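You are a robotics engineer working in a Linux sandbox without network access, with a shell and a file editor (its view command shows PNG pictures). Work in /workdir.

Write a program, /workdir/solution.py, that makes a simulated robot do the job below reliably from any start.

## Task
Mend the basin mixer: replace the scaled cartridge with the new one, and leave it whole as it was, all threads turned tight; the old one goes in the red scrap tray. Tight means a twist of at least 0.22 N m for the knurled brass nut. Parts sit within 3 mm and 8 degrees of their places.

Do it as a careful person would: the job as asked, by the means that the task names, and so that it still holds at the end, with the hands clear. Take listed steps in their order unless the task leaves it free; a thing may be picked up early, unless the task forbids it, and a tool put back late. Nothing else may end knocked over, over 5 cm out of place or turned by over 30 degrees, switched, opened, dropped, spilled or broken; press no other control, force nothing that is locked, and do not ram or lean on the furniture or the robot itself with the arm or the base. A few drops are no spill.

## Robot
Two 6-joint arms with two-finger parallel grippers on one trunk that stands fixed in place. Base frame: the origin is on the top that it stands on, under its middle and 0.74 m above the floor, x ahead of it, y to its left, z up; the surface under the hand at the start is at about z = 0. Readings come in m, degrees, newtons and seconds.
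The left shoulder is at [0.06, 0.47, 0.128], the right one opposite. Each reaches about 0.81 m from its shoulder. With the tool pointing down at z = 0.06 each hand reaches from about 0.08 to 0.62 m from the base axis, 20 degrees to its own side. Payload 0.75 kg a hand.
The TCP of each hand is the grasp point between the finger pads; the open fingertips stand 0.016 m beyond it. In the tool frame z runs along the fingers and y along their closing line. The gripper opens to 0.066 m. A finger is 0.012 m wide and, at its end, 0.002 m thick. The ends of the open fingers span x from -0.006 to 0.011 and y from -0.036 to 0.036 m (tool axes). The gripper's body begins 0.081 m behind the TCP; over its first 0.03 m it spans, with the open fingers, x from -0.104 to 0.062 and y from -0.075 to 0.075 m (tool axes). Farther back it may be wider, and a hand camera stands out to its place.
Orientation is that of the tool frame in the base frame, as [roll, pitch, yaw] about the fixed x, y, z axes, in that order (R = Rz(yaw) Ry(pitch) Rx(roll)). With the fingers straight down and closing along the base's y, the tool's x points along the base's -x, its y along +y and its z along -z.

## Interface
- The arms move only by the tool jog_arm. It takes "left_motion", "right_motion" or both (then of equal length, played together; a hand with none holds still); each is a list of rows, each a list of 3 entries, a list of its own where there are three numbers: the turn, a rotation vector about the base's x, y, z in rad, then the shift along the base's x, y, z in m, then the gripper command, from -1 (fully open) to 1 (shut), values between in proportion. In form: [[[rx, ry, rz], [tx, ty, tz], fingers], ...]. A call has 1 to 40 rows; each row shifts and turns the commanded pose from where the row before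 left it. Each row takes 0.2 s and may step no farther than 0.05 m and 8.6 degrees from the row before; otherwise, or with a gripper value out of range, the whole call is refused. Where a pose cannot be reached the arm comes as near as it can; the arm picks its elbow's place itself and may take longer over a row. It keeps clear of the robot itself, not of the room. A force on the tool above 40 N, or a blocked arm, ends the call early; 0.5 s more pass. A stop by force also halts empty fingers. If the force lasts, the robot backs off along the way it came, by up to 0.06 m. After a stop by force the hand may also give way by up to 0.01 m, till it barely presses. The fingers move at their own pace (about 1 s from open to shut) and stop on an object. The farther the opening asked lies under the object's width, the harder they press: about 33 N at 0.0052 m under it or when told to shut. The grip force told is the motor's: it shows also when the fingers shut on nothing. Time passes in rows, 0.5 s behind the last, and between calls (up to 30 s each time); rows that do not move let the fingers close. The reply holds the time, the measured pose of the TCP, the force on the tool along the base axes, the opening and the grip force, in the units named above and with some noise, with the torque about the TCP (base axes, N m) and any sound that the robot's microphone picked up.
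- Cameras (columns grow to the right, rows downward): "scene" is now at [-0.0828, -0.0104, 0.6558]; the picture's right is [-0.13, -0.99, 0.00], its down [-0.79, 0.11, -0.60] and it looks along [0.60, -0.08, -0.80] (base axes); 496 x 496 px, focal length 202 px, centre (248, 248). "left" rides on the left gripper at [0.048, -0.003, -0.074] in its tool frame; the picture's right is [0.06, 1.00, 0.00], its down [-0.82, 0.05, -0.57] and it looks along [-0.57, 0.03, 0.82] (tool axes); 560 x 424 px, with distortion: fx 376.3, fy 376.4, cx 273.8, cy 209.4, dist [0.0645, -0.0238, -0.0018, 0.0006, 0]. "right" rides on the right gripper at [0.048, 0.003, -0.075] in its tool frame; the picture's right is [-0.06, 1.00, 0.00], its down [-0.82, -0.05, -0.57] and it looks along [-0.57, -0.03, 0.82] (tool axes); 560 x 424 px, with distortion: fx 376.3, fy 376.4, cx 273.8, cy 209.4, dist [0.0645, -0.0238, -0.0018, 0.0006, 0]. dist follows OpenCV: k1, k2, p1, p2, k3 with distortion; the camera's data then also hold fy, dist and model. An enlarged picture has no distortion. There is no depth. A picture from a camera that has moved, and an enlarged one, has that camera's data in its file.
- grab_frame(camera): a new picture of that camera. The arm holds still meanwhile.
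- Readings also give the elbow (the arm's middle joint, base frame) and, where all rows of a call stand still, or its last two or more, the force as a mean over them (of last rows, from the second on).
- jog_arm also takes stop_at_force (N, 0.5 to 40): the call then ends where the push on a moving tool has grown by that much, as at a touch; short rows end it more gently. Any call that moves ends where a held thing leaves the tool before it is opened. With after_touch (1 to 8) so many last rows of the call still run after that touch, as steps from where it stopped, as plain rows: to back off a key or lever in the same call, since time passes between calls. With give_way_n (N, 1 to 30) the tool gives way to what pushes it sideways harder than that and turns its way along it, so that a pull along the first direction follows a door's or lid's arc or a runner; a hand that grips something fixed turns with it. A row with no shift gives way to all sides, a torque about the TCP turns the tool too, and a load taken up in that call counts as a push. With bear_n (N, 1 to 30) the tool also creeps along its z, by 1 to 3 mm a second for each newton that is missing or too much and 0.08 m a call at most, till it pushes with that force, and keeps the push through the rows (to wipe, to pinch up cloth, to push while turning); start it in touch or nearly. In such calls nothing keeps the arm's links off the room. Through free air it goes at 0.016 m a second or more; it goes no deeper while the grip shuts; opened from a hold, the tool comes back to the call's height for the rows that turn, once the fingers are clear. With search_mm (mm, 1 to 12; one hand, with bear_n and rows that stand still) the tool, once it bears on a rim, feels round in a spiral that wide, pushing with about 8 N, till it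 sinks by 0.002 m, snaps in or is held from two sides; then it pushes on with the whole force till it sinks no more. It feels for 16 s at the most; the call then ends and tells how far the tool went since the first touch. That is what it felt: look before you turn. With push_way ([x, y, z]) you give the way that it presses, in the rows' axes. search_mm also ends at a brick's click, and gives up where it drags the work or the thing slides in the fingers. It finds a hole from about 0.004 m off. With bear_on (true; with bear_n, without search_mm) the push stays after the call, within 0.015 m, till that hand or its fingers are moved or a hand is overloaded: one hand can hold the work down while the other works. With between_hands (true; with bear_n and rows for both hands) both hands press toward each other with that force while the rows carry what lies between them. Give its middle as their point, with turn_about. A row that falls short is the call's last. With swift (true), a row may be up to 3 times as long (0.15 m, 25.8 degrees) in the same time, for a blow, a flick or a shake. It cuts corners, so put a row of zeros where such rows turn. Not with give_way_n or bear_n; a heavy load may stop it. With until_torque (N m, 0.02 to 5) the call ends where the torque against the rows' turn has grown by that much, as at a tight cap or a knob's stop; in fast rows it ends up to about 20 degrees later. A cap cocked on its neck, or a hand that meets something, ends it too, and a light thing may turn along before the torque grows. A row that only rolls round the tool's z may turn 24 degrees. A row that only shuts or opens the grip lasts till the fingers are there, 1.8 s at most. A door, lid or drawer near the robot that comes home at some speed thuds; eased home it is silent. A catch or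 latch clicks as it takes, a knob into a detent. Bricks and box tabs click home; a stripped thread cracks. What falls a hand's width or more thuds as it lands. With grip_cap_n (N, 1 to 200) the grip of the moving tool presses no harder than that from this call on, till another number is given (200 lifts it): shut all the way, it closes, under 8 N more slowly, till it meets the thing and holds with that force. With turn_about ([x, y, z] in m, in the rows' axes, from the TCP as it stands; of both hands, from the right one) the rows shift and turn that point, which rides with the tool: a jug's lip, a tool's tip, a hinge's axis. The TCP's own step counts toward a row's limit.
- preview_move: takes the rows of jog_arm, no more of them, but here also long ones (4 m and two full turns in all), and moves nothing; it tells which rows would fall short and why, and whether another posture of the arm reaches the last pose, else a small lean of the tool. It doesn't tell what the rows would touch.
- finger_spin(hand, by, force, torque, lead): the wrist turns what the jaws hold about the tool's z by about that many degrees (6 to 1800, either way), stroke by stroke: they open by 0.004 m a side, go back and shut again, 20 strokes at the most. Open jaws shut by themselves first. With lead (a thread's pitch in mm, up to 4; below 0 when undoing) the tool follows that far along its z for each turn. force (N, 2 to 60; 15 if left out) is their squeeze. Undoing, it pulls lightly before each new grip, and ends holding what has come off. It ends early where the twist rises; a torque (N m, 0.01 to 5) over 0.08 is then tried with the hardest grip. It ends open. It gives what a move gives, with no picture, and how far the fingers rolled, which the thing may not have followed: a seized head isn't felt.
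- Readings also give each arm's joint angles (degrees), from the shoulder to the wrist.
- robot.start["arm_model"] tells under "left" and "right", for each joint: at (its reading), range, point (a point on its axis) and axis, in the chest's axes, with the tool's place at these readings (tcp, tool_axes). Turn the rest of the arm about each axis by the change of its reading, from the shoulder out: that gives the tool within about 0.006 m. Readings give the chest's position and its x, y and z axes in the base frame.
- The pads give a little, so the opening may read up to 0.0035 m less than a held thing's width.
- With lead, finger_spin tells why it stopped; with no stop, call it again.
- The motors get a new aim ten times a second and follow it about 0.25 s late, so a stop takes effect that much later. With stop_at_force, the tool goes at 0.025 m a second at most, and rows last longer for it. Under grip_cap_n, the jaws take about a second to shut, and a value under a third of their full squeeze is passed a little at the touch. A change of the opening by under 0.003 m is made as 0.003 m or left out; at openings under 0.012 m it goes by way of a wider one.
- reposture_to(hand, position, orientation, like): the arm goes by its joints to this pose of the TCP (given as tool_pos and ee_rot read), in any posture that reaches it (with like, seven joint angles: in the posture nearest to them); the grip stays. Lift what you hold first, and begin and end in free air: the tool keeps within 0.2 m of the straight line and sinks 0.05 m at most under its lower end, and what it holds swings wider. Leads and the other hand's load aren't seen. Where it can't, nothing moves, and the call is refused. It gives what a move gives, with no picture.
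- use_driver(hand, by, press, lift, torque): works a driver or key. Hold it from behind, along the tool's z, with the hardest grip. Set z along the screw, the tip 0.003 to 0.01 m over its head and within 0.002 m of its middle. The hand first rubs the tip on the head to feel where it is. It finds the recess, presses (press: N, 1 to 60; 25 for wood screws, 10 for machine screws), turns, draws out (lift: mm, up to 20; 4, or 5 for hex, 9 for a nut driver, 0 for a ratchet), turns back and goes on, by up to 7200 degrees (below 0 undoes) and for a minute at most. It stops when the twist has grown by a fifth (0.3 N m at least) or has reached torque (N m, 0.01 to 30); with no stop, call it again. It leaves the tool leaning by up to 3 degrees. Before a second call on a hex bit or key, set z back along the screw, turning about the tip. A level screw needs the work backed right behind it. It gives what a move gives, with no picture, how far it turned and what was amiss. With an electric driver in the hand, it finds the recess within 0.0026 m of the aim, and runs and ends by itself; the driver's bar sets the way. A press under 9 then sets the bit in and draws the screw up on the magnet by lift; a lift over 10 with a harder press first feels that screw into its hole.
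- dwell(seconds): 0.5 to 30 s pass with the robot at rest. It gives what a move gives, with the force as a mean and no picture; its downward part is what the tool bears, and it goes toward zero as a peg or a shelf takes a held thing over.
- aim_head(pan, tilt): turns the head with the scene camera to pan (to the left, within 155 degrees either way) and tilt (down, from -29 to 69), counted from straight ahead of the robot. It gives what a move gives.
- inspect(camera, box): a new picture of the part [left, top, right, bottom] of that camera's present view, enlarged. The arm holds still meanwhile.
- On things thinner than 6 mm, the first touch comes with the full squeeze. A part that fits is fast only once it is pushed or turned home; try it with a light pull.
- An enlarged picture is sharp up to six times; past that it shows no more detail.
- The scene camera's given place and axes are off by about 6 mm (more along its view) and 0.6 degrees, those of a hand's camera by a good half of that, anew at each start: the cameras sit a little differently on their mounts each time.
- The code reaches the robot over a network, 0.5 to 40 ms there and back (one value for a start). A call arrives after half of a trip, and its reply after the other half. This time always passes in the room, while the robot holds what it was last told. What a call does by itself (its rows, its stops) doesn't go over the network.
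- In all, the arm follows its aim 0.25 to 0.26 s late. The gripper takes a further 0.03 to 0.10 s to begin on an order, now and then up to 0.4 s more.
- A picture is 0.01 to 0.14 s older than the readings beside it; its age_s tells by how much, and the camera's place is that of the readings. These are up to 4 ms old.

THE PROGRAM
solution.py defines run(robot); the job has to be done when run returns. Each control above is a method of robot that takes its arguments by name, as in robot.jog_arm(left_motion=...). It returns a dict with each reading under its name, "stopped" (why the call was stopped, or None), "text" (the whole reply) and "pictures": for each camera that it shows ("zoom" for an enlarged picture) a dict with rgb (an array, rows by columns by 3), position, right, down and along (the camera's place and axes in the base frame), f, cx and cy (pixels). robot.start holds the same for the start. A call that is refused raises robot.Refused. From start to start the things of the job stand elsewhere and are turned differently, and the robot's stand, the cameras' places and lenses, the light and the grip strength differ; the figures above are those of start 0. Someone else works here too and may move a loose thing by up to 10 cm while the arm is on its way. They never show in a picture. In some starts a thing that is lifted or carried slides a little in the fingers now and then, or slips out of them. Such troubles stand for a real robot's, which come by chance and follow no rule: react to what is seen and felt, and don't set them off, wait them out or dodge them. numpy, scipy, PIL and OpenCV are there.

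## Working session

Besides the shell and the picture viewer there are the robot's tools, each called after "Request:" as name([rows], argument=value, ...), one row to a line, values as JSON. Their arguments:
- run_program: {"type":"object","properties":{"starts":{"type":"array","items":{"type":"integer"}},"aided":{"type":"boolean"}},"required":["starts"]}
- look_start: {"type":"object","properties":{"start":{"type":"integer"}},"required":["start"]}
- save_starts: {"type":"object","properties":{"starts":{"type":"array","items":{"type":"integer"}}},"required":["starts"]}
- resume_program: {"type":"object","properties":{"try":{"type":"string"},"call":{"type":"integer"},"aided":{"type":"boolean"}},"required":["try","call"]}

Start 0 reads:
clock: 0.0
left_tool_pos: [0.288, 0.2046, 0.3028]
left_ee_rot: [179.4, -0.6, 179.8]
left_wrist_force: [0.0, 0.0, 0.4]
left_wrist_torque: [0.04, 0.01, -0.01]
left_gripper_width: 0.0659
left_grasp_force: 0.0
left_joint angles: [49.3, 0.5, 0.0, 75.0, 0.2, 105.4, 49.1]
left_elbow: [0.101, 0.4229, 0.4268]
right_tool_pos: [0.3004, -0.4699, 0.3252]
right_ee_rot: [-180.0, -0.6, 180.0]
right_wrist_force: [0.1, -0.2, -0.3]
right_wrist_torque: [0.02, -0.03, -0.02]
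right_gripper_width: 0.0659
right_grasp_force: 0.1
right_joint angles: [0.0, -19.1, 0.0, 90.8, 0.0, 109.0, 0.0]
right_elbow: [0.0182, -0.4701, 0.4308]
chest position: [0.0, 0.0, 0.1279]
chest axes: [[1.0, 0.0, 0.0], [0.0, 1.0, 0.0], [0.0, 0.0, 1.0]]
head pan, tilt: [-7.7, 52.8]
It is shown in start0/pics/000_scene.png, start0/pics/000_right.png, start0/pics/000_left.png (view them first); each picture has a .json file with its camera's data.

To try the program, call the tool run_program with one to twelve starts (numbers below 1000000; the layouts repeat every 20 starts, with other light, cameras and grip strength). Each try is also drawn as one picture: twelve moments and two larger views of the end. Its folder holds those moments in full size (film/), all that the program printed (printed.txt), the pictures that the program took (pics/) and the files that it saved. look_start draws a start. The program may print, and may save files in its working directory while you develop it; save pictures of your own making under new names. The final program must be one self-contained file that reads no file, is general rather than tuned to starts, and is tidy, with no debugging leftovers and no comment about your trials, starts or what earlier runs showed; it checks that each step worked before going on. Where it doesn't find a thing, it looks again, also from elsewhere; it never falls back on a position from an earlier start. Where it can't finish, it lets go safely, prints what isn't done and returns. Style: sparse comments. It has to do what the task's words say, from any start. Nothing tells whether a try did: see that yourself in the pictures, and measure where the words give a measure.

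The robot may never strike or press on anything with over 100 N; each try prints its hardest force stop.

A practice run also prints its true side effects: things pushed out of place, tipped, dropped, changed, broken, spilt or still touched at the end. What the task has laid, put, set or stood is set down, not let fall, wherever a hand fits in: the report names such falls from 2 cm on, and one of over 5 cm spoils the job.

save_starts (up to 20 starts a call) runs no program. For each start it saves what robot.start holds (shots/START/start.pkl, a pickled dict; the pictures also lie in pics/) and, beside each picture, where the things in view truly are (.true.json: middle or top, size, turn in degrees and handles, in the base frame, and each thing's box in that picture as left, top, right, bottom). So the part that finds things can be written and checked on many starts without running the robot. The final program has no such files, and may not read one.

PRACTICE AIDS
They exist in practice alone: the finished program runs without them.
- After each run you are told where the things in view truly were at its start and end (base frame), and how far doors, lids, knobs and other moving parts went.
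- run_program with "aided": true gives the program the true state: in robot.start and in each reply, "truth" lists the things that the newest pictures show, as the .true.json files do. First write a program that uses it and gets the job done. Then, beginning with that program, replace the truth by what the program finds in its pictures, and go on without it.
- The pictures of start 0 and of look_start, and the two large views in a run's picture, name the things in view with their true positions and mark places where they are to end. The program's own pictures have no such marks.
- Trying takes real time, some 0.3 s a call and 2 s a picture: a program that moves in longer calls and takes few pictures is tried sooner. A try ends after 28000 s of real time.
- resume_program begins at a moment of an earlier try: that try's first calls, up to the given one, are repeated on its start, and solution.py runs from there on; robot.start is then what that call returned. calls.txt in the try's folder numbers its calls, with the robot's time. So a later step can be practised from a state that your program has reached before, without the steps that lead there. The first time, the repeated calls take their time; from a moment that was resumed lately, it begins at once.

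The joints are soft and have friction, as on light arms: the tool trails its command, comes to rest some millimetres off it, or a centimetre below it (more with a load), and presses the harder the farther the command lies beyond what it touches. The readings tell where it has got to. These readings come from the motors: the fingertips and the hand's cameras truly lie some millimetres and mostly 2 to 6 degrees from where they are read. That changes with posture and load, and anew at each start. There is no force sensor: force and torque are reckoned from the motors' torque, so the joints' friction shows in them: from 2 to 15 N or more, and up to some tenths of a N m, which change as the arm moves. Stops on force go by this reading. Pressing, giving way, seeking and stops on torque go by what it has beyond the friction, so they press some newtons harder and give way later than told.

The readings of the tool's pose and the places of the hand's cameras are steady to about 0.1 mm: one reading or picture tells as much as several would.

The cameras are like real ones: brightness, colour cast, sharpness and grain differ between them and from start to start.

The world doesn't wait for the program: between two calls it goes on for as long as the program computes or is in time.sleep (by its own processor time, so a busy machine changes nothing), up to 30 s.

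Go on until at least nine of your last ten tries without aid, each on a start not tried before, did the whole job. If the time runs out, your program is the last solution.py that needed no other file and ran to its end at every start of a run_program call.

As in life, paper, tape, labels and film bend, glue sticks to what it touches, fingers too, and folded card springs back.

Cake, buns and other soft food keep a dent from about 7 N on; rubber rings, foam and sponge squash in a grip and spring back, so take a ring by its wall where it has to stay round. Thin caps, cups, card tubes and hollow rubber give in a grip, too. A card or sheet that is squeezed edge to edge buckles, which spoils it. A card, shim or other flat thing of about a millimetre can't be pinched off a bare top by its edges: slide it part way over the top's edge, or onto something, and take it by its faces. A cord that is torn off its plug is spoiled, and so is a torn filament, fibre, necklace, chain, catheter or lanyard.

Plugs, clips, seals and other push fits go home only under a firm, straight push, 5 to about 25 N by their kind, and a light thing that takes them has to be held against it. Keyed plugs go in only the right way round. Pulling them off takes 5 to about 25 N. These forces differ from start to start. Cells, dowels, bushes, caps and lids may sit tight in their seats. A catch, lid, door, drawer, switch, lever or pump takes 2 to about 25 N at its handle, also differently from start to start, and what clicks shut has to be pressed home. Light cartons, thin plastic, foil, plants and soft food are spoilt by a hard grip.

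```bash
cd /workdir; ls -laR . | head -50; for f in start0/pics/*.json; do echo $f; cat $f; echo; done; nproc; free -g; python3 -V
```

```text
.:
total 16
drwxr-xr-x  4 agent agent 4096 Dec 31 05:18 .
drwxr-xr-x 22 root  root  4096 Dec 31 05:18 ..
drwxr-xr-x  2 agent agent 4096 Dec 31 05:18 pics
drwxr-xr-x  3 agent agent 4096 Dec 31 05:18 start0

./pics:
total 8
drwxr-xr-x 2 agent agent 4096 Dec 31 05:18 .
drwxr-xr-x 4 agent agent 4096 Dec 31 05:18 ..

./start0:
total 12
drwxr-xr-x 3 agent agent 4096 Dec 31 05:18 .
drwxr-xr-x 4 agent agent 4096 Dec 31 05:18 ..
drwxr-xr-x 2 agent agent 4096 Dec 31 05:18 pics

./start0/pics:
total 1028
drwxr-xr-x 2 agent agent   4096 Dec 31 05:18 .
drwxr-xr-x 3 agent agent   4096 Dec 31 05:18 ..
-rw-r--r-- 1 agent agent    276 Jan  1  1970 000_left.json
-rw-r--r-- 1 agent agent 353693 Jan  1  1970 000_left.png
-rw-r--r-- 1 agent agent    279 Jan  1  1970 000_right.json
-rw-r--r-- 1 agent agent 295241 Jan  1  1970 000_right.png
-rw-r--r-- 1 agent agent    199 Jan  1  1970 000_scene.json
-rw-r--r-- 1 agent agent 375196 Jan  1  1970 000_scene.png
start0/pics/000_left.json
{"position": [0.2414, 0.2007, 0.3782], "right": [-0.058, 0.9983, 0.0098], "down": [0.8228, 0.0422, 0.5668], "along": [0.5653, 0.0409, -0.8238], "f": 376.3, "cx": 273.8, "cy": 209.4, "fy": 376.4, "dist": [0.0645, -0.0238, -0.0018, 0.0006, 0], "model": "radial", "age_s": 0.036}
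start0/pics/000_right.json
{"position": [0.2533, -0.4656, 0.4016], "right": [0.0587, 0.9983, -0.0008], "down": [0.8228, -0.048, 0.5663], "along": [0.5654, -0.0339, -0.8242], "f": 376.3, "cx": 273.8, "cy": 209.4, "fy": 376.4, "dist": [0.0645, -0.0238, -0.0018, 0.0006, 0], "model": "radial", "age_s": 0.046}
start0/pics/000_scene.json
{"position": [-0.0828, -0.0104, 0.6558], "right": [-0.1336, -0.991, 0.0], "down": [-0.7891, 0.1064, -0.605], "along": [0.5995, -0.0808, -0.7963], "f": 201.6, "cx": 248.0, "cy": 248.0, "age_s": 0.043}
2
               total        used        free      shared  buff/cache   available
Mem:               3           0           3           0           0           3
Swap:              0           0           0
Python 3.13.15
```

View /workdir/start0/pics/000_scene.png

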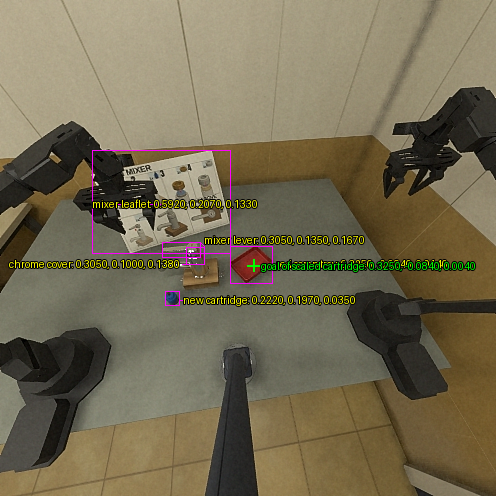

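View /workdir/start0/pics/000_right.png

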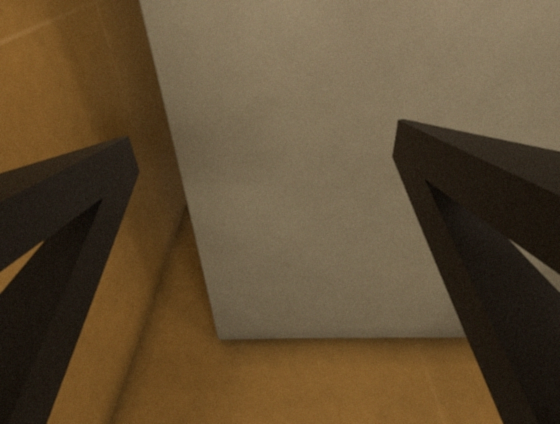

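View /workdir/start0/pics/000_left.png

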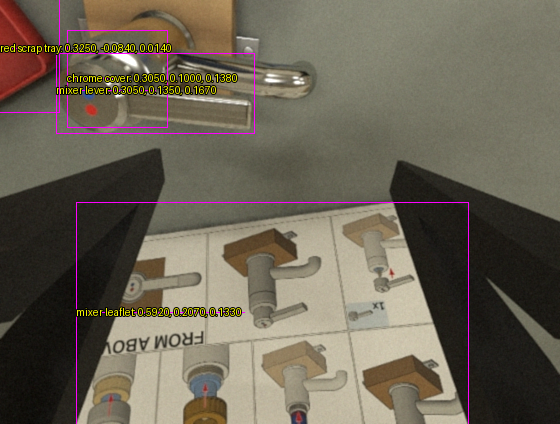

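Request:
save_starts(starts=[0,1,2,3,4,5,6,7,8,9,10,11,12,13,14,15,16,17,18,19])

```text
shots/0: start.pkl, pics/000_scene.true.json, pics/000_right.true.json, pics/000_left.true.json
shots/1: start.pkl, pics/000_scene.true.json, pics/000_right.true.json, pics/000_left.true.json
shots/2: start.pkl, pics/000_scene.true.json, pics/000_right.true.json, pics/000_left.true.json
shots/3: start.pkl, pics/000_scene.true.json, pics/000_right.true.json, pics/000_left.true.json
shots/4: start.pkl, pics/000_scene.true.json, pics/000_right.true.json, pics/000_left.true.json
shots/5: start.pkl, pics/000_scene.true.json, pics/000_right.true.json, pics/000_left.true.json
shots/6: start.pkl, pics/000_scene.true.json, pics/000_right.true.json, pics/000_left.true.json
shots/7: start.pkl, pics/000_scene.true.json, pics/000_right.true.json, pics/000_left.true.json
shots/8: start.pkl, pics/000_scene.true.json, pics/000_right.true.json, pics/000_left.true.json
shots/9: start.pkl, pics/000_scene.true.json, pics/000_right.true.json, pics/000_left.true.json
shots/10: start.pkl, pics/000_scene.true.json, pics/000_right.true.json, pics/000_left.true.json
shots/11: start.pkl, pics/000_scene.true.json, pics/000_right.true.json, pics/000_left.true.json
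shots/12: start.pkl, pics/000_scene.true.json, pics/000_right.true.json, pics/000_left.true.json
shots/13: start.pkl, pics/000_scene.true.json, pics/000_right.true.json, pics/000_left.true.json
shots/14: start.pkl, pics/000_scene.true.json, pics/000_right.true.json, pics/000_left.true.json
shots/15: start.pkl, pics/000_scene.true.json, pics/000_right.true.json, pics/000_left.true.json
shots/16: start.pkl, pics/000_scene.true.json, pics/000_right.true.json, pics/000_left.true.json
shots/17: start.pkl, pics/000_scene.true.json, pics/000_right.true.json, pics/000_left.true.json
shots/18: start.pkl, pics/000_scene.true.json, pics/000_right.true.json, pics/000_left.true.json
shots/19: start.pkl, pics/000_scene.true.json, pics/000_right.true.json, pics/000_left.true.json
```

```bash
cd /workdir; ls -R shots/0; cat shots/0/pics/000_scene.true.json; echo; python3 -c "
import pickle
d=pickle.load(open('shots/0/start.pkl','rb'))
for k,v in d.items():
    if k=='pictures':
        for c,p in v.items(): print(c,{a:(b if a!='rgb' else b.shape) for a,b in p.items()})
    else: print(k,repr(v))
"; pip list 2>/dev/null
```

```text
shots/0:
pics
start.pkl

shots/0/pics:
000_left.json
000_left.png
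000_left.true.json
000_right.json
000_right.png
000_right.true.json
000_scene.json
000_scene.png
000_scene.true.json
{"time_s": 0.0, "things": [{"name": "new cartridge", "centre": [0.222, 0.197, 0.035], "size": [0.035, 0.035, 0.07], "yaw": 33.0, "tilt": 0, "foot_top_z": [0.0, 0.07], "box": [165, 291, 179, 305]}, {"name": "chrome cover", "centre": [0.305, 0.1, 0.138], "size": [0.054, 0.054, 0.028], "yaw": -90.0, "tilt": 0, "foot_top_z": [0.124, 0.152], "box": [186, 247, 204, 264]}, {"name": "mixer lever", "centre": [0.305, 0.135, 0.167], "size": [0.107, 0.038, 0.027], "yaw": -90.0, "tilt": 0, "foot_top_z": [0.153, 0.18], "box": [162, 242, 200, 257]}, {"name": "red scrap tray", "top": [0.325, -0.084, 0.004], "size": [0.124, 0.094], "yaw": 122.0}, {"name": "mixer leaflet", "centre": [0.592, 0.207, 0.133], "size": [0.42, 0.193, 0.265], "yaw": -75.0, "tilt": 0, "foot_top_z": [0.0, 0.265], "box": [92, 150, 230, 253]}, {"name": "red scrap tray", "centre": [0.325, -0.084, 0.014], "size": [0.13, 0.1, 0.028], "yaw": 122.0, "tilt": 0, "foot_top_z": [0.0, 0.028], "box": [230, 246, 272, 283]}]}
stopped None
text 'clock: 0.0\nleft_tool_pos: [0.288, 0.2046, 0.3028]\nleft_ee_rot: [179.4, -0.6, 179.8]\nleft_wrist_force: [0.0, 0.0, 0.4]\nleft_wrist_torque: [0.04, 0.01, -0.01]\nleft_gripper_width: 0.0659\nleft_grasp_force: 0.0\nleft_joint angles: [49.3, 0.5, 0.0, 75.0, 0.2, 105.4, 49.1]\nleft_elbow: [0.101, 0.4229, 0.4268]\nright_tool_pos: [0.3004, -0.4699, 0.3252]\nright_ee_rot: [-180.0, -0.6, 180.0]\nright_wrist_force: [0.1, -0.2, -0.3]\nright_wrist_torque: [0.02, -0.03, -0.02]\nright_gripper_width: 0.0659\nright_grasp_force: 0.1\nright_joint angles: [0.0, -19.1, 0.0, 90.8, 0.0, 109.0, 0.0]\nright_elbow: [0.0182, -0.4701, 0.4308]\nchest position: [0.0, 0.0, 0.1279]\nchest axes: [[1.0, 0.0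, 0.0], [0.0, 1.0, 0.0], [0.0, 0.0, 1.0]]\nhead pan, tilt: [-7.7, 52.8]'
clock 0.0
left_tool_pos [0.288, 0.2046, 0.3028]
left_ee_rot [179.4, -0.6, 179.8]
left_wrist_force [0.0, 0.0, 0.4]
left_wrist_torque [0.04, 0.01, -0.01]
left_gripper_width 0.0659
left_grasp_force 0.0
left_joint angles [49.3, 0.5, 0.0, 75.0, 0.2, 105.4, 49.1]
left_elbow [0.101, 0.4229, 0.4268]
right_tool_pos [0.3004, -0.4699, 0.3252]
right_ee_rot [-180.0, -0.6, 180.0]
right_wrist_force [0.1, -0.2, -0.3]
right_wrist_torque [0.02, -0.03, -0.02]
right_gripper_width 0.0659
right_grasp_force 0.1
right_joint angles [0.0, -19.1, 0.0, 90.8, 0.0, 109.0, 0.0]
right_elbow [0.0182, -0.4701, 0.4308]
chest position [0.0, 0.0, 0.1279]
chest axes [[1.0, 0.0, 0.0], [0.0, 1.0, 0.0], [0.0, 0.0, 1.0]]
head pan, tilt [-7.7, 52.8]
scene {'position': array([-0.0828, -0.0104,  0.6558]), 'right': array([-0.1336, -0.991 ,  0.    ]), 'down': array([-0.7891,  0.1064, -0.605 ]), 'along': array([ 0.5995, -0.0808, -0.7963]), 'f': 201.6, 'cx': 248.0, 'cy': 248.0, 'age_s': 0.043, 'rgb': (496, 496, 3)}
right {'position': array([ 0.2533, -0.4656,  0.4016]), 'right': array([ 5.870e-02,  9.983e-01, -8.000e-04]), 'down': array([ 0.8228, -0.048 ,  0.5663]), 'along': array([ 0.5654, -0.0339, -0.8242]), 'f': 376.3, 'cx': 273.8, 'cy': 209.4, 'fy': 376.4, 'dist': array([ 0.0645, -0.0238, -0.0018,  0.0006,  0.    ]), 'model': 'radial', 'age_s': 0.046, 'rgb': (424, 560, 3)}
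left {'position': array([0.2414, 0.2007, 0.3782]), 'right': array([-0.058 ,  0.9983,  0.0098]), 'down': array([0.8228, 0.0422, 0.5668]), 'along': array([ 0.5653,  0.0409, -0.8238]), 'f': 376.3, 'cx': 273.8, 'cy': 209.4, 'fy': 376.4, 'dist': array([ 0.0645, -0.0238, -0.0018,  0.0006,  0.    ]), 'model': 'radial', 'age_s': 0.036, 'rgb': (424, 560, 3)}
arm_model {'left': {'at': [49.26, 0.53, 0.01, 74.96, 0.17, 105.38, 49.06], 'range': [[-175.0, 175.0], [-104.0, 70.0], [0.0, 0.0], [2.0, 178.0], [-175.0, 175.0], [-105.0, 126.0], [-175.0, 175.0]], 'point': [[0.06, 0.47, -0.048], [0.06, 0.47, 0.0], [0.06, 0.47, 0.0], [0.1007, 0.4228, 0.2995], [0.2271, 0.2761, 0.3496], [0.2902, 0.2027, 0.3746], [0.289, 0.2038, 0.2699]], 'axis': [[0.0, 0.0, -1.0], [0.7576, 0.6527, 0.0], [0.0, 0.0, 0.0], [0.7576, 0.6527, 0.0], [-0.6319, 0.7335, -0.2505], [0.7581, 0.6521, -0.0028], [0.0121, -0.0097, 0.9999]], 'slides': [False, False, False, False, False, False, False], 'tcp': [0.2879, 0.2047, 0.1749], 'tool_axes': [[-0.9999, 0.0033, 0.0113], [0.0034, 0.9999, 0.0097], [-0.0113, 0.0097, -0.9999]]}, 'right': {'at': [0.03, -19.12, 0.0, 90.84, 0.03, 108.97, 0.01], 'range': [[-175.0, 175.0], [-104.0, 70.0], [0.0, 0.0], [2.0, 178.0], [-175.0, 175.0], [-105.0, 126.0], [-175.0, 175.0]], 'point': [[0.06, -0.47, -0.048], [0.06, -0.47, 0.0], [0.06, -0.47, 0.0], [0.018, -0.47, 0.303], [0.2079, -0.4699, 0.3657], [0.3029, -0.4699, 0.3971], [0.3016, -0.4698, 0.2923]], 'axis': [[0.0, 0.0, 1.0], [-0.0005, 1.0, 0.0], [0.0, 0.0, 0.0], [-0.0005, 1.0, 0.0], [0.9496, 0.0005, 0.3136], [-0.0007, 1.0, 0.0004], [-0.0121, 0.0004, -0.9999]], 'slides': [False, False, False, False, False, False, False], 'tcp': [0.3005, -0.4698, 0.1973], 'tool_axes': [[-0.9999, 0.0004, 0.0113], [0.0004, 1.0, 0.0004], [-0.0113, 0.0004, -0.9999]]}}
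```

```bash
cd /workdir; python3 -c "
import json,pickle
for s in range(20):
    d=pickle.load(open(f'shots/{s}/start.pkl','rb'))
    print(s, d['left_tool_pos'], d['right_tool_pos'], d['head pan, tilt'], d['chest position'])
    t=json.load(open(f'shots/{s}/pics/000_scene.true.json'))
    for o in (t if isinstance(t,list) else t.get('things',t)):
        print('   ',o)
"
```

```text
0 [0.288, 0.2046, 0.3028] [0.3004, -0.4699, 0.3252] [-7.7, 52.8] [0.0, 0.0, 0.1279]
    {'name': 'new cartridge', 'centre': [0.222, 0.197, 0.035], 'size': [0.035, 0.035, 0.07], 'yaw': 33.0, 'tilt': 0, 'foot_top_z': [0.0, 0.07], 'box': [165, 291, 179, 305]}
    {'name': 'chrome cover', 'centre': [0.305, 0.1, 0.138], 'size': [0.054, 0.054, 0.028], 'yaw': -90.0, 'tilt': 0, 'foot_top_z': [0.124, 0.152], 'box': [186, 247, 204, 264]}
    {'name': 'mixer lever', 'centre': [0.305, 0.135, 0.167], 'size': [0.107, 0.038, 0.027], 'yaw': -90.0, 'tilt': 0, 'foot_top_z': [0.153, 0.18], 'box': [162, 242, 200, 257]}
    {'name': 'red scrap tray', 'top': [0.325, -0.084, 0.004], 'size': [0.124, 0.094], 'yaw': 122.0}
    {'name': 'mixer leaflet', 'centre': [0.592, 0.207, 0.133], 'size': [0.42, 0.193, 0.265], 'yaw': -75.0, 'tilt': 0, 'foot_top_z': [0.0, 0.265], 'box': [92, 150, 230, 253]}
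    {'name': 'red scrap tray', 'centre': [0.325, -0.084, 0.014], 'size': [0.13, 0.1, 0.028], 'yaw': 122.0, 'tilt': 0, 'foot_top_z': [0.0, 0.028], 'box': [230, 246, 272, 283]}
1 [0.3069, 0.176, 0.3026] [0.3007, -0.4701, 0.3254] [5.6, 50.9] [-0.0001, 0.0, 0.1278]
    {'name': 'new cartridge', 'centre': [0.224, -0.046, 0.035], 'size': [0.035, 0.035, 0.07], 'yaw': -108.0, 'tilt': 0, 'foot_top_z': [0.0, 0.07], 'box': [267, 288, 278, 302]}
    {'name': 'chrome cover', 'centre': [0.255, 0.1, 0.138], 'size': [0.054, 0.054, 0.028], 'yaw': -90.0, 'tilt': 0, 'foot_top_z': [0.124, 0.152], 'box': [223, 261, 240, 276]}
    {'name': 'mixer lever', 'centre': [0.255, 0.135, 0.167], 'size': [0.107, 0.038, 0.027], 'yaw': -90.0, 'tilt': 0, 'foot_top_z': [0.153, 0.18], 'box': [203, 255, 237, 269]}
    {'name': 'red scrap tray', 'top': [0.317, -0.141, 0.004], 'size': [0.124, 0.094], 'yaw': 6.0}
    {'name': 'mixer leaflet', 'centre': [0.595, 0.071, 0.133], 'size': [0.42, 0.193, 0.265], 'yaw': -72.0, 'tilt': 0, 'foot_top_z': [0.0, 0.265], 'box': [199, 163, 297, 247]}
    {'name': 'red scrap tray', 'centre': [0.317, -0.141, 0.014], 'size': [0.13, 0.1, 0.028], 'yaw': 6.0, 'tilt': 0, 'foot_top_z': [0.0, 0.028], 'box': [282, 260, 314, 292]}
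2 [0.2555, 0.1359, 0.3264] [0.2711, -0.0993, 0.3024] [-2.0, 52.4] [-0.0001, -0.0, 0.1282]
    {'name': 'new cartridge', 'centre': [0.141, -0.145, 0.035], 'size': [0.035, 0.035, 0.07], 'yaw': -60.0, 'tilt': 0, 'foot_top_z': [0.0, 0.07], 'box': [281, 303, 293, 316]}
    {'name': 'chrome cover', 'centre': [0.305, 0.05, 0.138], 'size': [0.054, 0.054, 0.028], 'yaw': -90.0, 'tilt': 0, 'foot_top_z': [0.124, 0.152], 'box': [220, 246, 236, 260]}
    {'name': 'mixer lever', 'centre': [0.305, 0.084, 0.167], 'size': [0.107, 0.038, 0.027], 'yaw': -90.0, 'tilt': 0, 'foot_top_z': [0.153, 0.18], 'box': [199, 240, 233, 253]}
    {'name': 'red scrap tray', 'top': [0.37, -0.125, 0.004], 'size': [0.124, 0.094], 'yaw': 111.0}
    {'name': 'red scrap tray', 'centre': [0.37, -0.125, 0.014], 'size': [0.13, 0.1, 0.028], 'yaw': 111.0, 'tilt': 0, 'foot_top_z': [0.0, 0.028], 'box': [254, 241, 292, 271]}
    {'name': 'mixer leaflet', 'centre': [0.605, -0.032, 0.133], 'size': [0.42, 0.193, 0.265], 'yaw': -79.0, 'tilt': 0, 'foot_top_z': [0.0, 0.265], 'box': [192, 158, 296, 240]}
3 [0.3061, 0.1772, 0.3029] [0.3007, -0.4698, 0.3251] [11.7, 63.4] [0.0001, -0.0001, 0.128]
    {'name': 'new cartridge', 'centre': [0.166, -0.062, 0.035], 'size': [0.035, 0.035, 0.07], 'yaw': 51.0, 'tilt': 0, 'foot_top_z': [0.0, 0.07], 'box': [285, 261, 299, 277]}
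    {'name': 'chrome cover', 'centre': [0.305, 0.1, 0.138], 'size': [0.054, 0.054, 0.028], 'yaw': -90.0, 'tilt': 0, 'foot_top_z': [0.124, 0.152], 'box': [236, 189, 256, 207]}
    {'name': 'mixer lever', 'centre': [0.305, 0.135, 0.167], 'size': [0.107, 0.038, 0.027], 'yaw': -90.0, 'tilt': 0, 'foot_top_z': [0.153, 0.18], 'box': [212, 179, 253, 198]}
    {'name': 'red scrap tray', 'top': [0.354, -0.111, 0.004], 'size': [0.124, 0.094], 'yaw': -179.0}
    {'name': 'mixer leaflet', 'centre': [0.627, 0.04, 0.133], 'size': [0.42, 0.193, 0.265], 'yaw': -108.0, 'tilt': 0, 'foot_top_z': [0.0, 0.265], 'box': [218, 53, 367, 194]}
    {'name': 'red scrap tray', 'centre': [0.354, -0.111, 0.014], 'size': [0.13, 0.1, 0.028], 'yaw': -179.0, 'tilt': 0, 'foot_top_z': [0.0, 0.028], 'box': [296, 198, 331, 239]}
4 [0.2813, 0.2147, 0.3384] [0.3005, -0.4699, 0.3251] [1.8, 62.9] [-0.0, -0.0, 0.1279]
    {'name': 'new cartridge', 'centre': [0.321, -0.054, 0.035], 'size': [0.035, 0.035, 0.07], 'yaw': 108.0, 'tilt': 0, 'foot_top_z': [0.0, 0.07], 'box': [261, 213, 272, 230]}
    {'name': 'chrome cover', 'centre': [0.205, 0.1, 0.138], 'size': [0.054, 0.054, 0.028], 'yaw': -90.0, 'tilt': 0, 'foot_top_z': [0.124, 0.152], 'box': [205, 224, 225, 243]}
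    {'name': 'mixer lever', 'centre': [0.205, 0.135, 0.167], 'size': [0.107, 0.038, 0.027], 'yaw': -90.0, 'tilt': 0, 'foot_top_z': [0.153, 0.18], 'box': [179, 219, 221, 236]}
    {'name': 'red scrap tray', 'top': [0.296, -0.192, 0.004], 'size': [0.124, 0.094], 'yaw': -87.0}
    {'name': 'mixer leaflet', 'centre': [0.527, 0.071, 0.133], 'size': [0.42, 0.193, 0.265], 'yaw': -108.0, 'tilt': 0, 'foot_top_z': [0.0, 0.265], 'box': [175, 91, 305, 214]}
    {'name': 'red scrap tray', 'centre': [0.296, -0.192, 0.014], 'size': [0.13, 0.1, 0.028], 'yaw': -87.0, 'tilt': 0, 'foot_top_z': [0.0, 0.028], 'box': [286, 217, 329, 246]}
5 [0.256, 0.1337, 0.3025] [0.3006, -0.4698, 0.3252] [13.1, 62.3] [-0.0, 0.0003, 0.1281]
    {'name': 'new cartridge', 'centre': [0.238, -0.097, 0.035], 'size': [0.035, 0.035, 0.07], 'yaw': -151.0, 'tilt': 0, 'foot_top_z': [0.0, 0.07], 'box': [296, 247, 309, 262]}
    {'name': 'chrome cover', 'centre': [0.305, 0.1, 0.138], 'size': [0.054, 0.054, 0.028], 'yaw': -90.0, 'tilt': 0, 'foot_top_z': [0.124, 0.152], 'box': [243, 201, 260, 217]}
    {'name': 'mixer lever', 'centre': [0.305, 0.135, 0.167], 'size': [0.107, 0.038, 0.027], 'yaw': -90.0, 'tilt': 0, 'foot_top_z': [0.153, 0.18], 'box': [223, 192, 258, 209]}
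    {'name': 'red scrap tray', 'top': [0.429, -0.085, 0.004], 'size': [0.124, 0.094], 'yaw': -7.0}
    {'name': 'red scrap tray', 'centre': [0.429, -0.085, 0.014], 'size': [0.13, 0.1, 0.028], 'yaw': -7.0, 'tilt': 0, 'foot_top_z': [0.0, 0.028], 'box': [288, 195, 321, 229]}
    {'name': 'mixer leaflet', 'centre': [0.629, 0.199, 0.133], 'size': [0.42, 0.193, 0.265], 'yaw': -89.0, 'tilt': 0, 'foot_top_z': [0.0, 0.265], 'box': [192, 90, 308, 190]}
6 [0.2564, 0.1331, 0.3026] [0.2818, -0.0636, 0.3016] [-3.6, 63.5] [-0.0001, -0.0001, 0.1281]
    {'name': 'new cartridge', 'centre': [0.242, -0.127, 0.035], 'size': [0.035, 0.035, 0.07], 'yaw': 173.0, 'tilt': 0, 'foot_top_z': [0.0, 0.07], 'box': [279, 226, 292, 245]}
    {'name': 'chrome cover', 'centre': [0.255, 0.05, 0.138], 'size': [0.054, 0.054, 0.028], 'yaw': -90.0, 'tilt': 0, 'foot_top_z': [0.124, 0.152], 'box': [209, 203, 231, 225]}
    {'name': 'mixer lever', 'centre': [0.255, 0.084, 0.167], 'size': [0.107, 0.038, 0.027], 'yaw': -90.0, 'tilt': 0, 'foot_top_z': [0.153, 0.18], 'box': [180, 196, 227, 215]}
    {'name': 'red scrap tray', 'top': [0.127, -0.015, 0.004], 'size': [0.124, 0.094], 'yaw': 94.0}
    {'name': 'mixer leaflet', 'centre': [0.516, -0.078, 0.133], 'size': [0.42, 0.193, 0.265], 'yaw': -109.0, 'tilt': 0, 'foot_top_z': [0.0, 0.265], 'box': [193, 68, 348, 205]}
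    {'name': 'red scrap tray', 'centre': [0.127, -0.015, 0.014], 'size': [0.13, 0.1, 0.028], 'yaw': 94.0, 'tilt': 0, 'foot_top_z': [0.0, 0.028], 'box': [223, 256, 276, 299]}
7 [0.2614, 0.1227, 0.3028] [0.2759, -0.0849, 0.3021] [4.1, 59.2] [0.0002, 0.0, 0.1281]
    {'name': 'new cartridge', 'centre': [0.169, -0.193, 0.035], 'size': [0.035, 0.035, 0.07], 'yaw': 16.0, 'tilt': 0, 'foot_top_z': [0.0, 0.07], 'box': [318, 281, 334, 297]}
    {'name': 'chrome cover', 'centre': [0.305, 0.1, 0.138], 'size': [0.054, 0.054, 0.028], 'yaw': -90.0, 'tilt': 0, 'foot_top_z': [0.124, 0.152], 'box': [214, 211, 235, 229]}
    {'name': 'mixer lever', 'centre': [0.305, 0.134, 0.167], 'size': [0.107, 0.038, 0.027], 'yaw': -90.0, 'tilt': 0, 'foot_top_z': [0.153, 0.18], 'box': [189, 203, 231, 220]}
    {'name': 'red scrap tray', 'top': [0.393, -0.067, 0.004], 'size': [0.124, 0.094], 'yaw': 84.0}
    {'name': 'red scrap tray', 'centre': [0.393, -0.067, 0.014], 'size': [0.13, 0.1, 0.028], 'yaw': 84.0, 'tilt': 0, 'foot_top_z': [0.0, 0.028], 'box': [259, 208, 302, 240]}
8 [0.278, 0.3135, 0.3639] [0.3007, -0.4697, 0.3248] [15.8, 63.8] [-0.0, -0.0001, 0.1281]
    {'name': 'new cartridge', 'centre': [0.133, 0.015, 0.035], 'size': [0.035, 0.035, 0.07], 'yaw': -48.0, 'tilt': 0, 'foot_top_z': [0.0, 0.07], 'box': [263, 264, 274, 278]}
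    {'name': 'chrome cover', 'centre': [0.155, 0.15, 0.138], 'size': [0.054, 0.054, 0.028], 'yaw': -90.0, 'tilt': 0, 'foot_top_z': [0.124, 0.152], 'box': [220, 231, 239, 249]}
    {'name': 'mixer lever', 'centre': [0.155, 0.185, 0.167], 'size': [0.107, 0.038, 0.027], 'yaw': -90.0, 'tilt': 0, 'foot_top_z': [0.153, 0.18], 'box': [197, 222, 235, 242]}
    {'name': 'red scrap tray', 'top': [0.198, -0.118, 0.004], 'size': [0.124, 0.094], 'yaw': -80.0}
    {'name': 'mixer leaflet', 'centre': [0.472, 0.07, 0.133], 'size': [0.42, 0.193, 0.265], 'yaw': -84.0, 'tilt': 0, 'foot_top_z': [0.0, 0.265], 'box': [219, 116, 356, 221]}
9 [0.3018, 0.1834, 0.303] [0.2804, -0.0716, 0.3019] [-6.6, 55.3] [-0.0001, 0.0001, 0.1281]
    {'name': 'new cartridge', 'centre': [0.148, 0.006, 0.035], 'size': [0.035, 0.035, 0.07], 'yaw': -120.0, 'tilt': 0, 'foot_top_z': [0.0, 0.07], 'box': [230, 289, 241, 303]}
    {'name': 'chrome cover', 'centre': [0.255, 0.1, 0.138], 'size': [0.054, 0.054, 0.028], 'yaw': -90.0, 'tilt': 0, 'foot_top_z': [0.124, 0.152], 'box': [193, 246, 211, 263]}
    {'name': 'mixer lever', 'centre': [0.255, 0.134, 0.167], 'size': [0.107, 0.038, 0.027], 'yaw': -90.0, 'tilt': 0, 'foot_top_z': [0.153, 0.18], 'box': [170, 242, 207, 256]}
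    {'name': 'red scrap tray', 'top': [0.292, -0.121, 0.004], 'size': [0.124, 0.094], 'yaw': -65.0}
    {'name': 'red scrap tray', 'centre': [0.292, -0.121, 0.014], 'size': [0.13, 0.1, 0.028], 'yaw': -65.0, 'tilt': 0, 'foot_top_z': [0.0, 0.028], 'box': [246, 241, 286, 276]}
    {'name': 'mixer leaflet', 'centre': [0.528, -0.01, 0.133], 'size': [0.42, 0.193, 0.265], 'yaw': -89.0, 'tilt': 0, 'foot_top_z': [0.0, 0.265], 'box': [169, 156, 284, 239]}
10 [0.3259, 0.4839, 0.3041] [0.3008, -0.4708, 0.3249] [5.9, 66.5] [-0.0001, 0.0, 0.128]
    {'name': 'new cartridge', 'centre': [0.324, 0.224, 0.035], 'size': [0.035, 0.035, 0.07], 'yaw': -108.0, 'tilt': 0, 'foot_top_z': [0.0, 0.07], 'box': [190, 191, 200, 203]}
    {'name': 'chrome cover', 'centre': [0.255, 0.15, 0.138], 'size': [0.054, 0.054, 0.028], 'yaw': -90.0, 'tilt': 0, 'foot_top_z': [0.124, 0.152], 'box': [198, 188, 219, 208]}
    {'name': 'mixer lever', 'centre': [0.255, 0.185, 0.167], 'size': [0.107, 0.038, 0.027], 'yaw': -90.0, 'tilt': 0, 'foot_top_z': [0.153, 0.18], 'box': [172, 181, 215, 199]}
    {'name': 'red scrap tray', 'top': [0.354, 0.002, 0.004], 'size': [0.124, 0.094], 'yaw': -115.0}
11 [0.2853, 0.2094, 0.3031] [0.3007, -0.4698, 0.3254] [3.8, 63.3] [0.0, 0.0004, 0.128]
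    {'name': 'new cartridge', 'centre': [0.21, -0.139, 0.035], 'size': [0.035, 0.035, 0.07], 'yaw': -61.0, 'tilt': 0, 'foot_top_z': [0.0, 0.07], 'box': [297, 244, 311, 262]}
    {'name': 'chrome cover', 'centre': [0.305, 0.15, 0.138], 'size': [0.054, 0.054, 0.028], 'yaw': -90.0, 'tilt': 0, 'foot_top_z': [0.124, 0.152], 'box': [191, 187, 213, 207]}
    {'name': 'mixer lever', 'centre': [0.305, 0.185, 0.167], 'size': [0.107, 0.038, 0.027], 'yaw': -90.0, 'tilt': 0, 'foot_top_z': [0.153, 0.18], 'box': [164, 180, 208, 197]}
    {'name': 'red scrap tray', 'top': [0.474, -0.111, 0.004], 'size': [0.124, 0.094], 'yaw': -64.0}
    {'name': 'mixer leaflet', 'centre': [0.63, 0.25, 0.133], 'size': [0.42, 0.193, 0.265], 'yaw': -76.0, 'tilt': 0, 'foot_top_z': [0.0, 0.265], 'box': [104, 54, 254, 175]}
12 [0.3088, 0.1718, 0.3033] [0.274, -0.0907, 0.3023] [8.8, 52.7] [0.0001, -0.0, 0.1279]
    {'name': 'new cartridge', 'centre': [0.159, -0.109, 0.035], 'size': [0.035, 0.035, 0.07], 'yaw': -164.0, 'tilt': 0, 'foot_top_z': [0.0, 0.07], 'box': [296, 312, 310, 328]}
    {'name': 'chrome cover', 'centre': [0.255, 0.05, 0.138], 'size': [0.054, 0.054, 0.028], 'yaw': -90.0, 'tilt': 0, 'foot_top_z': [0.124, 0.152], 'box': [245, 258, 264, 275]}
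    {'name': 'mixer lever', 'centre': [0.255, 0.084, 0.167], 'size': [0.107, 0.038, 0.027], 'yaw': -90.0, 'tilt': 0, 'foot_top_z': [0.153, 0.18], 'box': [222, 250, 261, 267]}
    {'name': 'red scrap tray', 'top': [0.347, -0.141, 0.004], 'size': [0.124, 0.094], 'yaw': -68.0}
    {'name': 'red scrap tray', 'centre': [0.347, -0.141, 0.014], 'size': [0.13, 0.1, 0.028], 'yaw': -68.0, 'tilt': 0, 'foot_top_z': [0.0, 0.028], 'box': [290, 252, 336, 286]}
    {'name': 'mixer leaflet', 'centre': [0.617, -0.06, 0.133], 'size': [0.42, 0.193, 0.265], 'yaw': -76.0, 'tilt': 0, 'foot_top_z': [0.0, 0.265], 'box': [237, 147, 354, 235]}
13 [0.2746, 0.2234, 0.3032] [0.2805, -0.0689, 0.3014] [2.4, 57.6] [-0.0002, 0.0, 0.128]
    {'name': 'new cartridge', 'centre': [0.198, 0.016, 0.035], 'size': [0.035, 0.035, 0.07], 'yaw': 28.0, 'tilt': 0, 'foot_top_z': [0.0, 0.07], 'box': [239, 269, 250, 284]}
    {'name': 'chrome cover', 'centre': [0.305, 0.1, 0.138], 'size': [0.054, 0.054, 0.028], 'yaw': -90.0, 'tilt': 0, 'foot_top_z': [0.124, 0.152], 'box': [210, 220, 228, 237]}
    {'name': 'mixer lever', 'centre': [0.305, 0.134, 0.167], 'size': [0.107, 0.038, 0.027], 'yaw': -90.0, 'tilt': 0, 'foot_top_z': [0.153, 0.18], 'box': [187, 214, 225, 229]}
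    {'name': 'red scrap tray', 'top': [0.446, -0.044, 0.004], 'size': [0.124, 0.094], 'yaw': 67.0}
    {'name': 'red scrap tray', 'centre': [0.446, -0.044, 0.014], 'size': [0.13, 0.1, 0.028], 'yaw': 67.0, 'tilt': 0, 'foot_top_z': [0.0, 0.028], 'box': [244, 204, 283, 236]}
    {'name': 'mixer leaflet', 'centre': [0.654, 0.121, 0.133], 'size': [0.42, 0.193, 0.265], 'yaw': -91.0, 'tilt': 0, 'foot_top_z': [0.0, 0.265], 'box': [165, 114, 278, 202]}
14 [0.2837, 0.0529, 0.3014] [0.2927, -0.1978, 0.3036] [-4.1, 47.0] [-0.0001, 0.0001, 0.128]
    {'name': 'new cartridge', 'centre': [0.416, -0.12, 0.035], 'size': [0.035, 0.035, 0.07], 'yaw': 13.0, 'tilt': 0, 'foot_top_z': [0.0, 0.07], 'box': [269, 255, 280, 273]}
    {'name': 'chrome cover', 'centre': [0.305, 0.0, 0.138], 'size': [0.054, 0.054, 0.028], 'yaw': -90.0, 'tilt': 0, 'foot_top_z': [0.124, 0.152], 'box': [228, 267, 249, 286]}
    {'name': 'mixer lever', 'centre': [0.305, 0.034, 0.167], 'size': [0.107, 0.038, 0.027], 'yaw': -90.0, 'tilt': 0, 'foot_top_z': [0.153, 0.18], 'box': [202, 260, 246, 277]}
    {'name': 'red scrap tray', 'top': [0.277, -0.188, 0.004], 'size': [0.124, 0.094], 'yaw': -106.0}
    {'name': 'red scrap tray', 'centre': [0.277, -0.188, 0.014], 'size': [0.13, 0.1, 0.028], 'yaw': -106.0, 'tilt': 0, 'foot_top_z': [0.0, 0.028], 'box': [280, 283, 328, 324]}
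    {'name': 'mixer leaflet', 'centre': [0.609, -0.002, 0.133], 'size': [0.42, 0.193, 0.265], 'yaw': -87.0, 'tilt': 0, 'foot_top_z': [0.0, 0.265], 'box': [173, 156, 296, 256]}
15 [0.2721, 0.0965, 0.303] [0.2599, -0.1247, 0.3028] [-6.9, 57.8] [0.0001, -0.0001, 0.128]
    {'name': 'new cartridge', 'centre': [0.383, -0.25, 0.035], 'size': [0.035, 0.035, 0.07], 'yaw': -8.0, 'tilt': 0, 'foot_top_z': [0.0, 0.07], 'box': [292, 215, 303, 231]}
    {'name': 'chrome cover', 'centre': [0.305, 0.05, 0.138], 'size': [0.054, 0.054, 0.028], 'yaw': -90.0, 'tilt': 0, 'foot_top_z': [0.124, 0.152], 'box': [206, 223, 225, 240]}
    {'name': 'mixer lever', 'centre': [0.305, 0.084, 0.167], 'size': [0.107, 0.038, 0.027], 'yaw': -90.0, 'tilt': 0, 'foot_top_z': [0.153, 0.18], 'box': [183, 217, 221, 232]}
    {'name': 'red scrap tray', 'top': [0.246, -0.107, 0.004], 'size': [0.124, 0.094], 'yaw': 159.0}
    {'name': 'red scrap tray', 'centre': [0.246, -0.107, 0.014], 'size': [0.13, 0.1, 0.028], 'yaw': 159.0, 'tilt': 0, 'foot_top_z': [0.0, 0.028], 'box': [249, 241, 284, 281]}
    {'name': 'mixer leaflet', 'centre': [0.601, 0.08, 0.133], 'size': [0.42, 0.193, 0.265], 'yaw': -106.0, 'tilt': 0, 'foot_top_z': [0.0, 0.265], 'box': [148, 126, 262, 218]}
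16 [0.2682, 0.1071, 0.3023] [0.2681, -0.106, 0.3024] [-6.0, 54.8] [-0.0, 0.0001, 0.1281]
    {'name': 'new cartridge', 'centre': [0.214, -0.142, 0.035], 'size': [0.035, 0.035, 0.07], 'yaw': -88.0, 'tilt': 0, 'foot_top_z': [0.0, 0.07], 'box': [273, 273, 285, 288]}
    {'name': 'chrome cover', 'centre': [0.255, 0.05, 0.138], 'size': [0.054, 0.054, 0.028], 'yaw': -90.0, 'tilt': 0, 'foot_top_z': [0.124, 0.152], 'box': [210, 251, 228, 268]}
    {'name': 'mixer lever', 'centre': [0.255, 0.085, 0.167], 'size': [0.107, 0.038, 0.027], 'yaw': -90.0, 'tilt': 0, 'foot_top_z': [0.153, 0.18], 'box': [186, 245, 225, 260]}
    {'name': 'red scrap tray', 'top': [0.341, -0.215, 0.004], 'size': [0.124, 0.094], 'yaw': -79.0}
    {'name': 'red scrap tray', 'centre': [0.341, -0.215, 0.014], 'size': [0.13, 0.1, 0.028], 'yaw': -79.0, 'tilt': 0, 'foot_top_z': [0.0, 0.028], 'box': [271, 235, 312, 266]}
    {'name': 'mixer leaflet', 'centre': [0.573, -0.074, 0.133], 'size': [0.42, 0.193, 0.265], 'yaw': -81.0, 'tilt': 0, 'foot_top_z': [0.0, 0.265], 'box': [189, 145, 300, 238]}
17 [0.2919, 0.1999, 0.3028] [0.2806, -0.0677, 0.3022] [6.4, 59.5] [0.0, -0.0001, 0.128]
    {'name': 'new cartridge', 'centre': [0.206, -0.017, 0.035], 'size': [0.035, 0.035, 0.07], 'yaw': 164.0, 'tilt': 0, 'foot_top_z': [0.0, 0.07], 'box': [260, 260, 270, 274]}
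    {'name': 'chrome cover', 'centre': [0.305, 0.1, 0.138], 'size': [0.054, 0.054, 0.028], 'yaw': -90.0, 'tilt': 0, 'foot_top_z': [0.124, 0.152], 'box': [226, 215, 242, 230]}
    {'name': 'mixer lever', 'centre': [0.305, 0.134, 0.167], 'size': [0.107, 0.038, 0.027], 'yaw': -90.0, 'tilt': 0, 'foot_top_z': [0.153, 0.18], 'box': [205, 208, 240, 222]}
    {'name': 'red scrap tray', 'top': [0.456, -0.106, 0.004], 'size': [0.124, 0.094], 'yaw': 126.0}
    {'name': 'mixer leaflet', 'centre': [0.533, 0.222, 0.133], 'size': [0.42, 0.193, 0.265], 'yaw': -102.0, 'tilt': 0, 'foot_top_z': [0.0, 0.265], 'box': [160, 121, 271, 225]}
    {'name': 'red scrap tray', 'centre': [0.456, -0.106, 0.014], 'size': [0.13, 0.1, 0.028], 'yaw': 126.0, 'tilt': 0, 'foot_top_z': [0.0, 0.028], 'box': [272, 200, 311, 231]}
18 [0.2838, 0.211, 0.303] [0.3006, -0.4693, 0.3249] [-7.6, 63.2] [-0.0, -0.0, 0.128]
    {'name': 'new cartridge', 'centre': [0.468, 0.125, 0.035], 'size': [0.035, 0.035, 0.07], 'yaw': 82.0, 'tilt': 0, 'foot_top_z': [0.0, 0.07], 'box': [183, 179, 196, 196]}
    {'name': 'chrome cover', 'centre': [0.305, 0.1, 0.138], 'size': [0.054, 0.054, 0.028], 'yaw': -90.0, 'tilt': 0, 'foot_top_z': [0.124, 0.152], 'box': [179, 198, 201, 218]}
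    {'name': 'mixer lever', 'centre': [0.305, 0.135, 0.167], 'size': [0.107, 0.038, 0.027], 'yaw': -90.0, 'tilt': 0, 'foot_top_z': [0.153, 0.18], 'box': [151, 191, 196, 209]}
    {'name': 'red scrap tray', 'top': [0.25, -0.142, 0.004], 'size': [0.124, 0.094], 'yaw': 101.0}
19 [0.3162, 0.2743, 0.3034] [0.2834, -0.0574, 0.3022] [5.6, 52.7] [-0.0001, 0.0001, 0.128]
    {'name': 'new cartridge', 'centre': [0.2, 0.04, 0.035], 'size': [0.035, 0.035, 0.07], 'yaw': -119.0, 'tilt': 0, 'foot_top_z': [0.0, 0.07], 'box': [240, 296, 253, 314]}
    {'name': 'chrome cover', 'centre': [0.305, 0.1, 0.138], 'size': [0.054, 0.054, 0.028], 'yaw': -90.0, 'tilt': 0, 'foot_top_z': [0.124, 0.152], 'box': [217, 238, 238, 258]}
    {'name': 'mixer lever', 'centre': [0.305, 0.134, 0.167], 'size': [0.107, 0.038, 0.027], 'yaw': -90.0, 'tilt': 0, 'foot_top_z': [0.153, 0.18], 'box': [191, 231, 234, 248]}
    {'name': 'red scrap tray', 'top': [0.321, -0.082, 0.004], 'size': [0.124, 0.094], 'yaw': 169.0}
    {'name': 'red scrap tray', 'centre': [0.321, -0.082, 0.014], 'size': [0.13, 0.1, 0.028], 'yaw': 169.0, 'tilt': 0, 'foot_top_z': [0.0, 0.028], 'box': [271, 249, 312, 296]}
    {'name': 'mixer leaflet', 'centre': [0.628, 0.027, 0.133], 'size': [0.42, 0.193, 0.265], 'yaw': -88.0, 'tilt': 0, 'foot_top_z': [0.0, 0.265], 'box': [197, 123, 334, 223]}
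```

```bash
cd /workdir; cat > solution.py <<'EOF'
import numpy as np
def run(robot):
    r = robot.inspect(camera="scene", box=[165,140,305,270])
    print(r['text'])
    z=r['pictures']['zoom']; print({k:(v if k!='rgb' else v.shape) for k,v in z.items()})
    robot.inspect(camera="scene", box=[170,150,245,215])
    robot.inspect(camera="scene", box=[225,150,300,215])
    robot.inspect(camera="scene", box=[170,195,245,260])
    robot.inspect(camera="scene", box=[225,195,300,260])
    robot.inspect(camera="scene", box=[195,245,275,325])
    robot.inspect(camera="scene", box=[255,245,295,285])
    r = robot.inspect(camera="left", box=[0,0,280,212])
    z=r['pictures']['zoom']; print({k:(v if k!='rgb' else v.shape) for k,v in z.items()})
    print(r['text'])
    print([m for m in dir(robot)])
EOF
```

```text
(no output)
```

Request:
run_program(starts=[14], aided=true)

```text
start 14: the program ran to its end; ended at 0 s after 8 calls; force stops 0; side effects: none; picture: runs/002_start14/film.png
truly, at the start (base frame, m): new cartridge middle [0.416, -0.12, 0.035], turned 13.0 degrees; chrome cover middle [0.305, 0.0, 0.138], turned -90.0 degrees; mixer lever middle [0.305, 0.034, 0.167], turned -90.0 degrees; red scrap tray top [0.277, -0.188, 0.004], turned -106.0 degrees; red scrap tray middle [0.277, -0.188, 0.014], turned -106.0 degrees; mixer leaflet middle [0.609, -0.002, 0.133], turned -87.0 degrees
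truly, at the end (base frame, m): new cartridge middle [0.416, -0.12, 0.035], turned 13.0 degrees; chrome cover middle [0.305, 0.0, 0.138], turned -90.0 degrees; mixer lever middle [0.305, 0.034, 0.167], turned -90.0 degrees; red scrap tray top [0.277, -0.188, 0.004], turned -106.0 degrees; red scrap tray middle [0.277, -0.188, 0.014], turned -106.0 degrees; mixer leaflet middle [0.609, -0.002, 0.133], turned -87.0 degrees
3.54 times; it has an f, cx and cy of its own
{'position': array([-0.0766, -0.006 ,  0.664 ]), 'right': array([-0.0718, -0.9974,  0.    ]), 'down': array([-0.7292,  0.0525, -0.6823]), 'along': array([ 0.6806, -0.049 , -0.731 ]), 'f': 859.5, 'cx': 294.1, 'cy': 400.3, 'age_s': 0.041, 'rgb': (496, 496, 3)}
{'position': array([0.2369, 0.0496, 0.3768]), 'right': array([-0.0548,  0.9985,  0.0124]), 'down': array([0.8206, 0.0379, 0.5701]), 'along': array([ 0.5688,  0.0415, -0.8215]), 'f': 759.3, 'cx': 543.1, 'cy': 414.1, 'age_s': 0.051, 'rgb': (420, 560, 3)}
2.02 times; it has an f, cx and cy of its own
['Refused', '__class__', '__copy__', '__deepcopy__', '__delattr__', '__dict__', '__dir__', '__doc__', '__eq__', '__firstlineno__', '__format__', '__ge__', '__getattr__', '__getattribute__', '__getstate__', '__gt__', '__hash__', '__init__', '__init_subclass__', '__le__', '__lt__', '__module__', '__ne__', '__new__', '__reduce__', '__reduce_ex__', '__repr__', '__setattr__', '__sizeof__', '__static_attributes__', '__str__', '__subclasshook__', '__weakref__', '_answer', '_n', 'start']
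```

```bash
cd /workdir; ls -R runs/002_start14; cat runs/002_start14/calls.txt; python3 -c "
from PIL import Image
import glob
fs=sorted(glob.glob('runs/002_start14/pics/*zoom*.png'))
print(fs)
W=Image.new('RGB',(496*3,496*2))
for i,f in enumerate(fs[:6]): W.paste(Image.open(f),(496*(i%3),496*(i//3)))
W.save('pics/m1.png')
"
```

```text
runs/002_start14:
calls.txt
film
film.png
pics
printed.txt
solution.py

runs/002_start14/film:
00_0s.png
01_0s.png
02_0s.png
03_0s.png
04_0s.png
05_0s.png
06_0s.png
07_0s.png
08_0s.png
09_0s.png
10_0s.png
11_0s.png

runs/002_start14/pics:
000_left.json
000_left.png
000_right.json
000_right.png
000_scene.json
000_scene.png
001_zoom.json
001_zoom.png
002_zoom.json
002_zoom.png
003_zoom.json
003_zoom.png
004_zoom.json
004_zoom.png
005_zoom.json
005_zoom.png
006_zoom.json
006_zoom.png
007_zoom.json
007_zoom.png
008_zoom.json
008_zoom.png
1 0.0 s inspect
2 0.0 s inspect
3 0.0 s inspect
4 0.1 s inspect
5 0.1 s inspect
6 0.1 s inspect
7 0.1 s inspect
8 0.1 s inspect
['runs/002_start14/pics/001_zoom.png', 'runs/002_start14/pics/002_zoom.png', 'runs/002_start14/pics/003_zoom.png', 'runs/002_start14/pics/004_zoom.png', 'runs/002_start14/pics/005_zoom.png', 'runs/002_start14/pics/006_zoom.png', 'runs/002_start14/pics/007_zoom.png', 'runs/002_start14/pics/008_zoom.png']
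```

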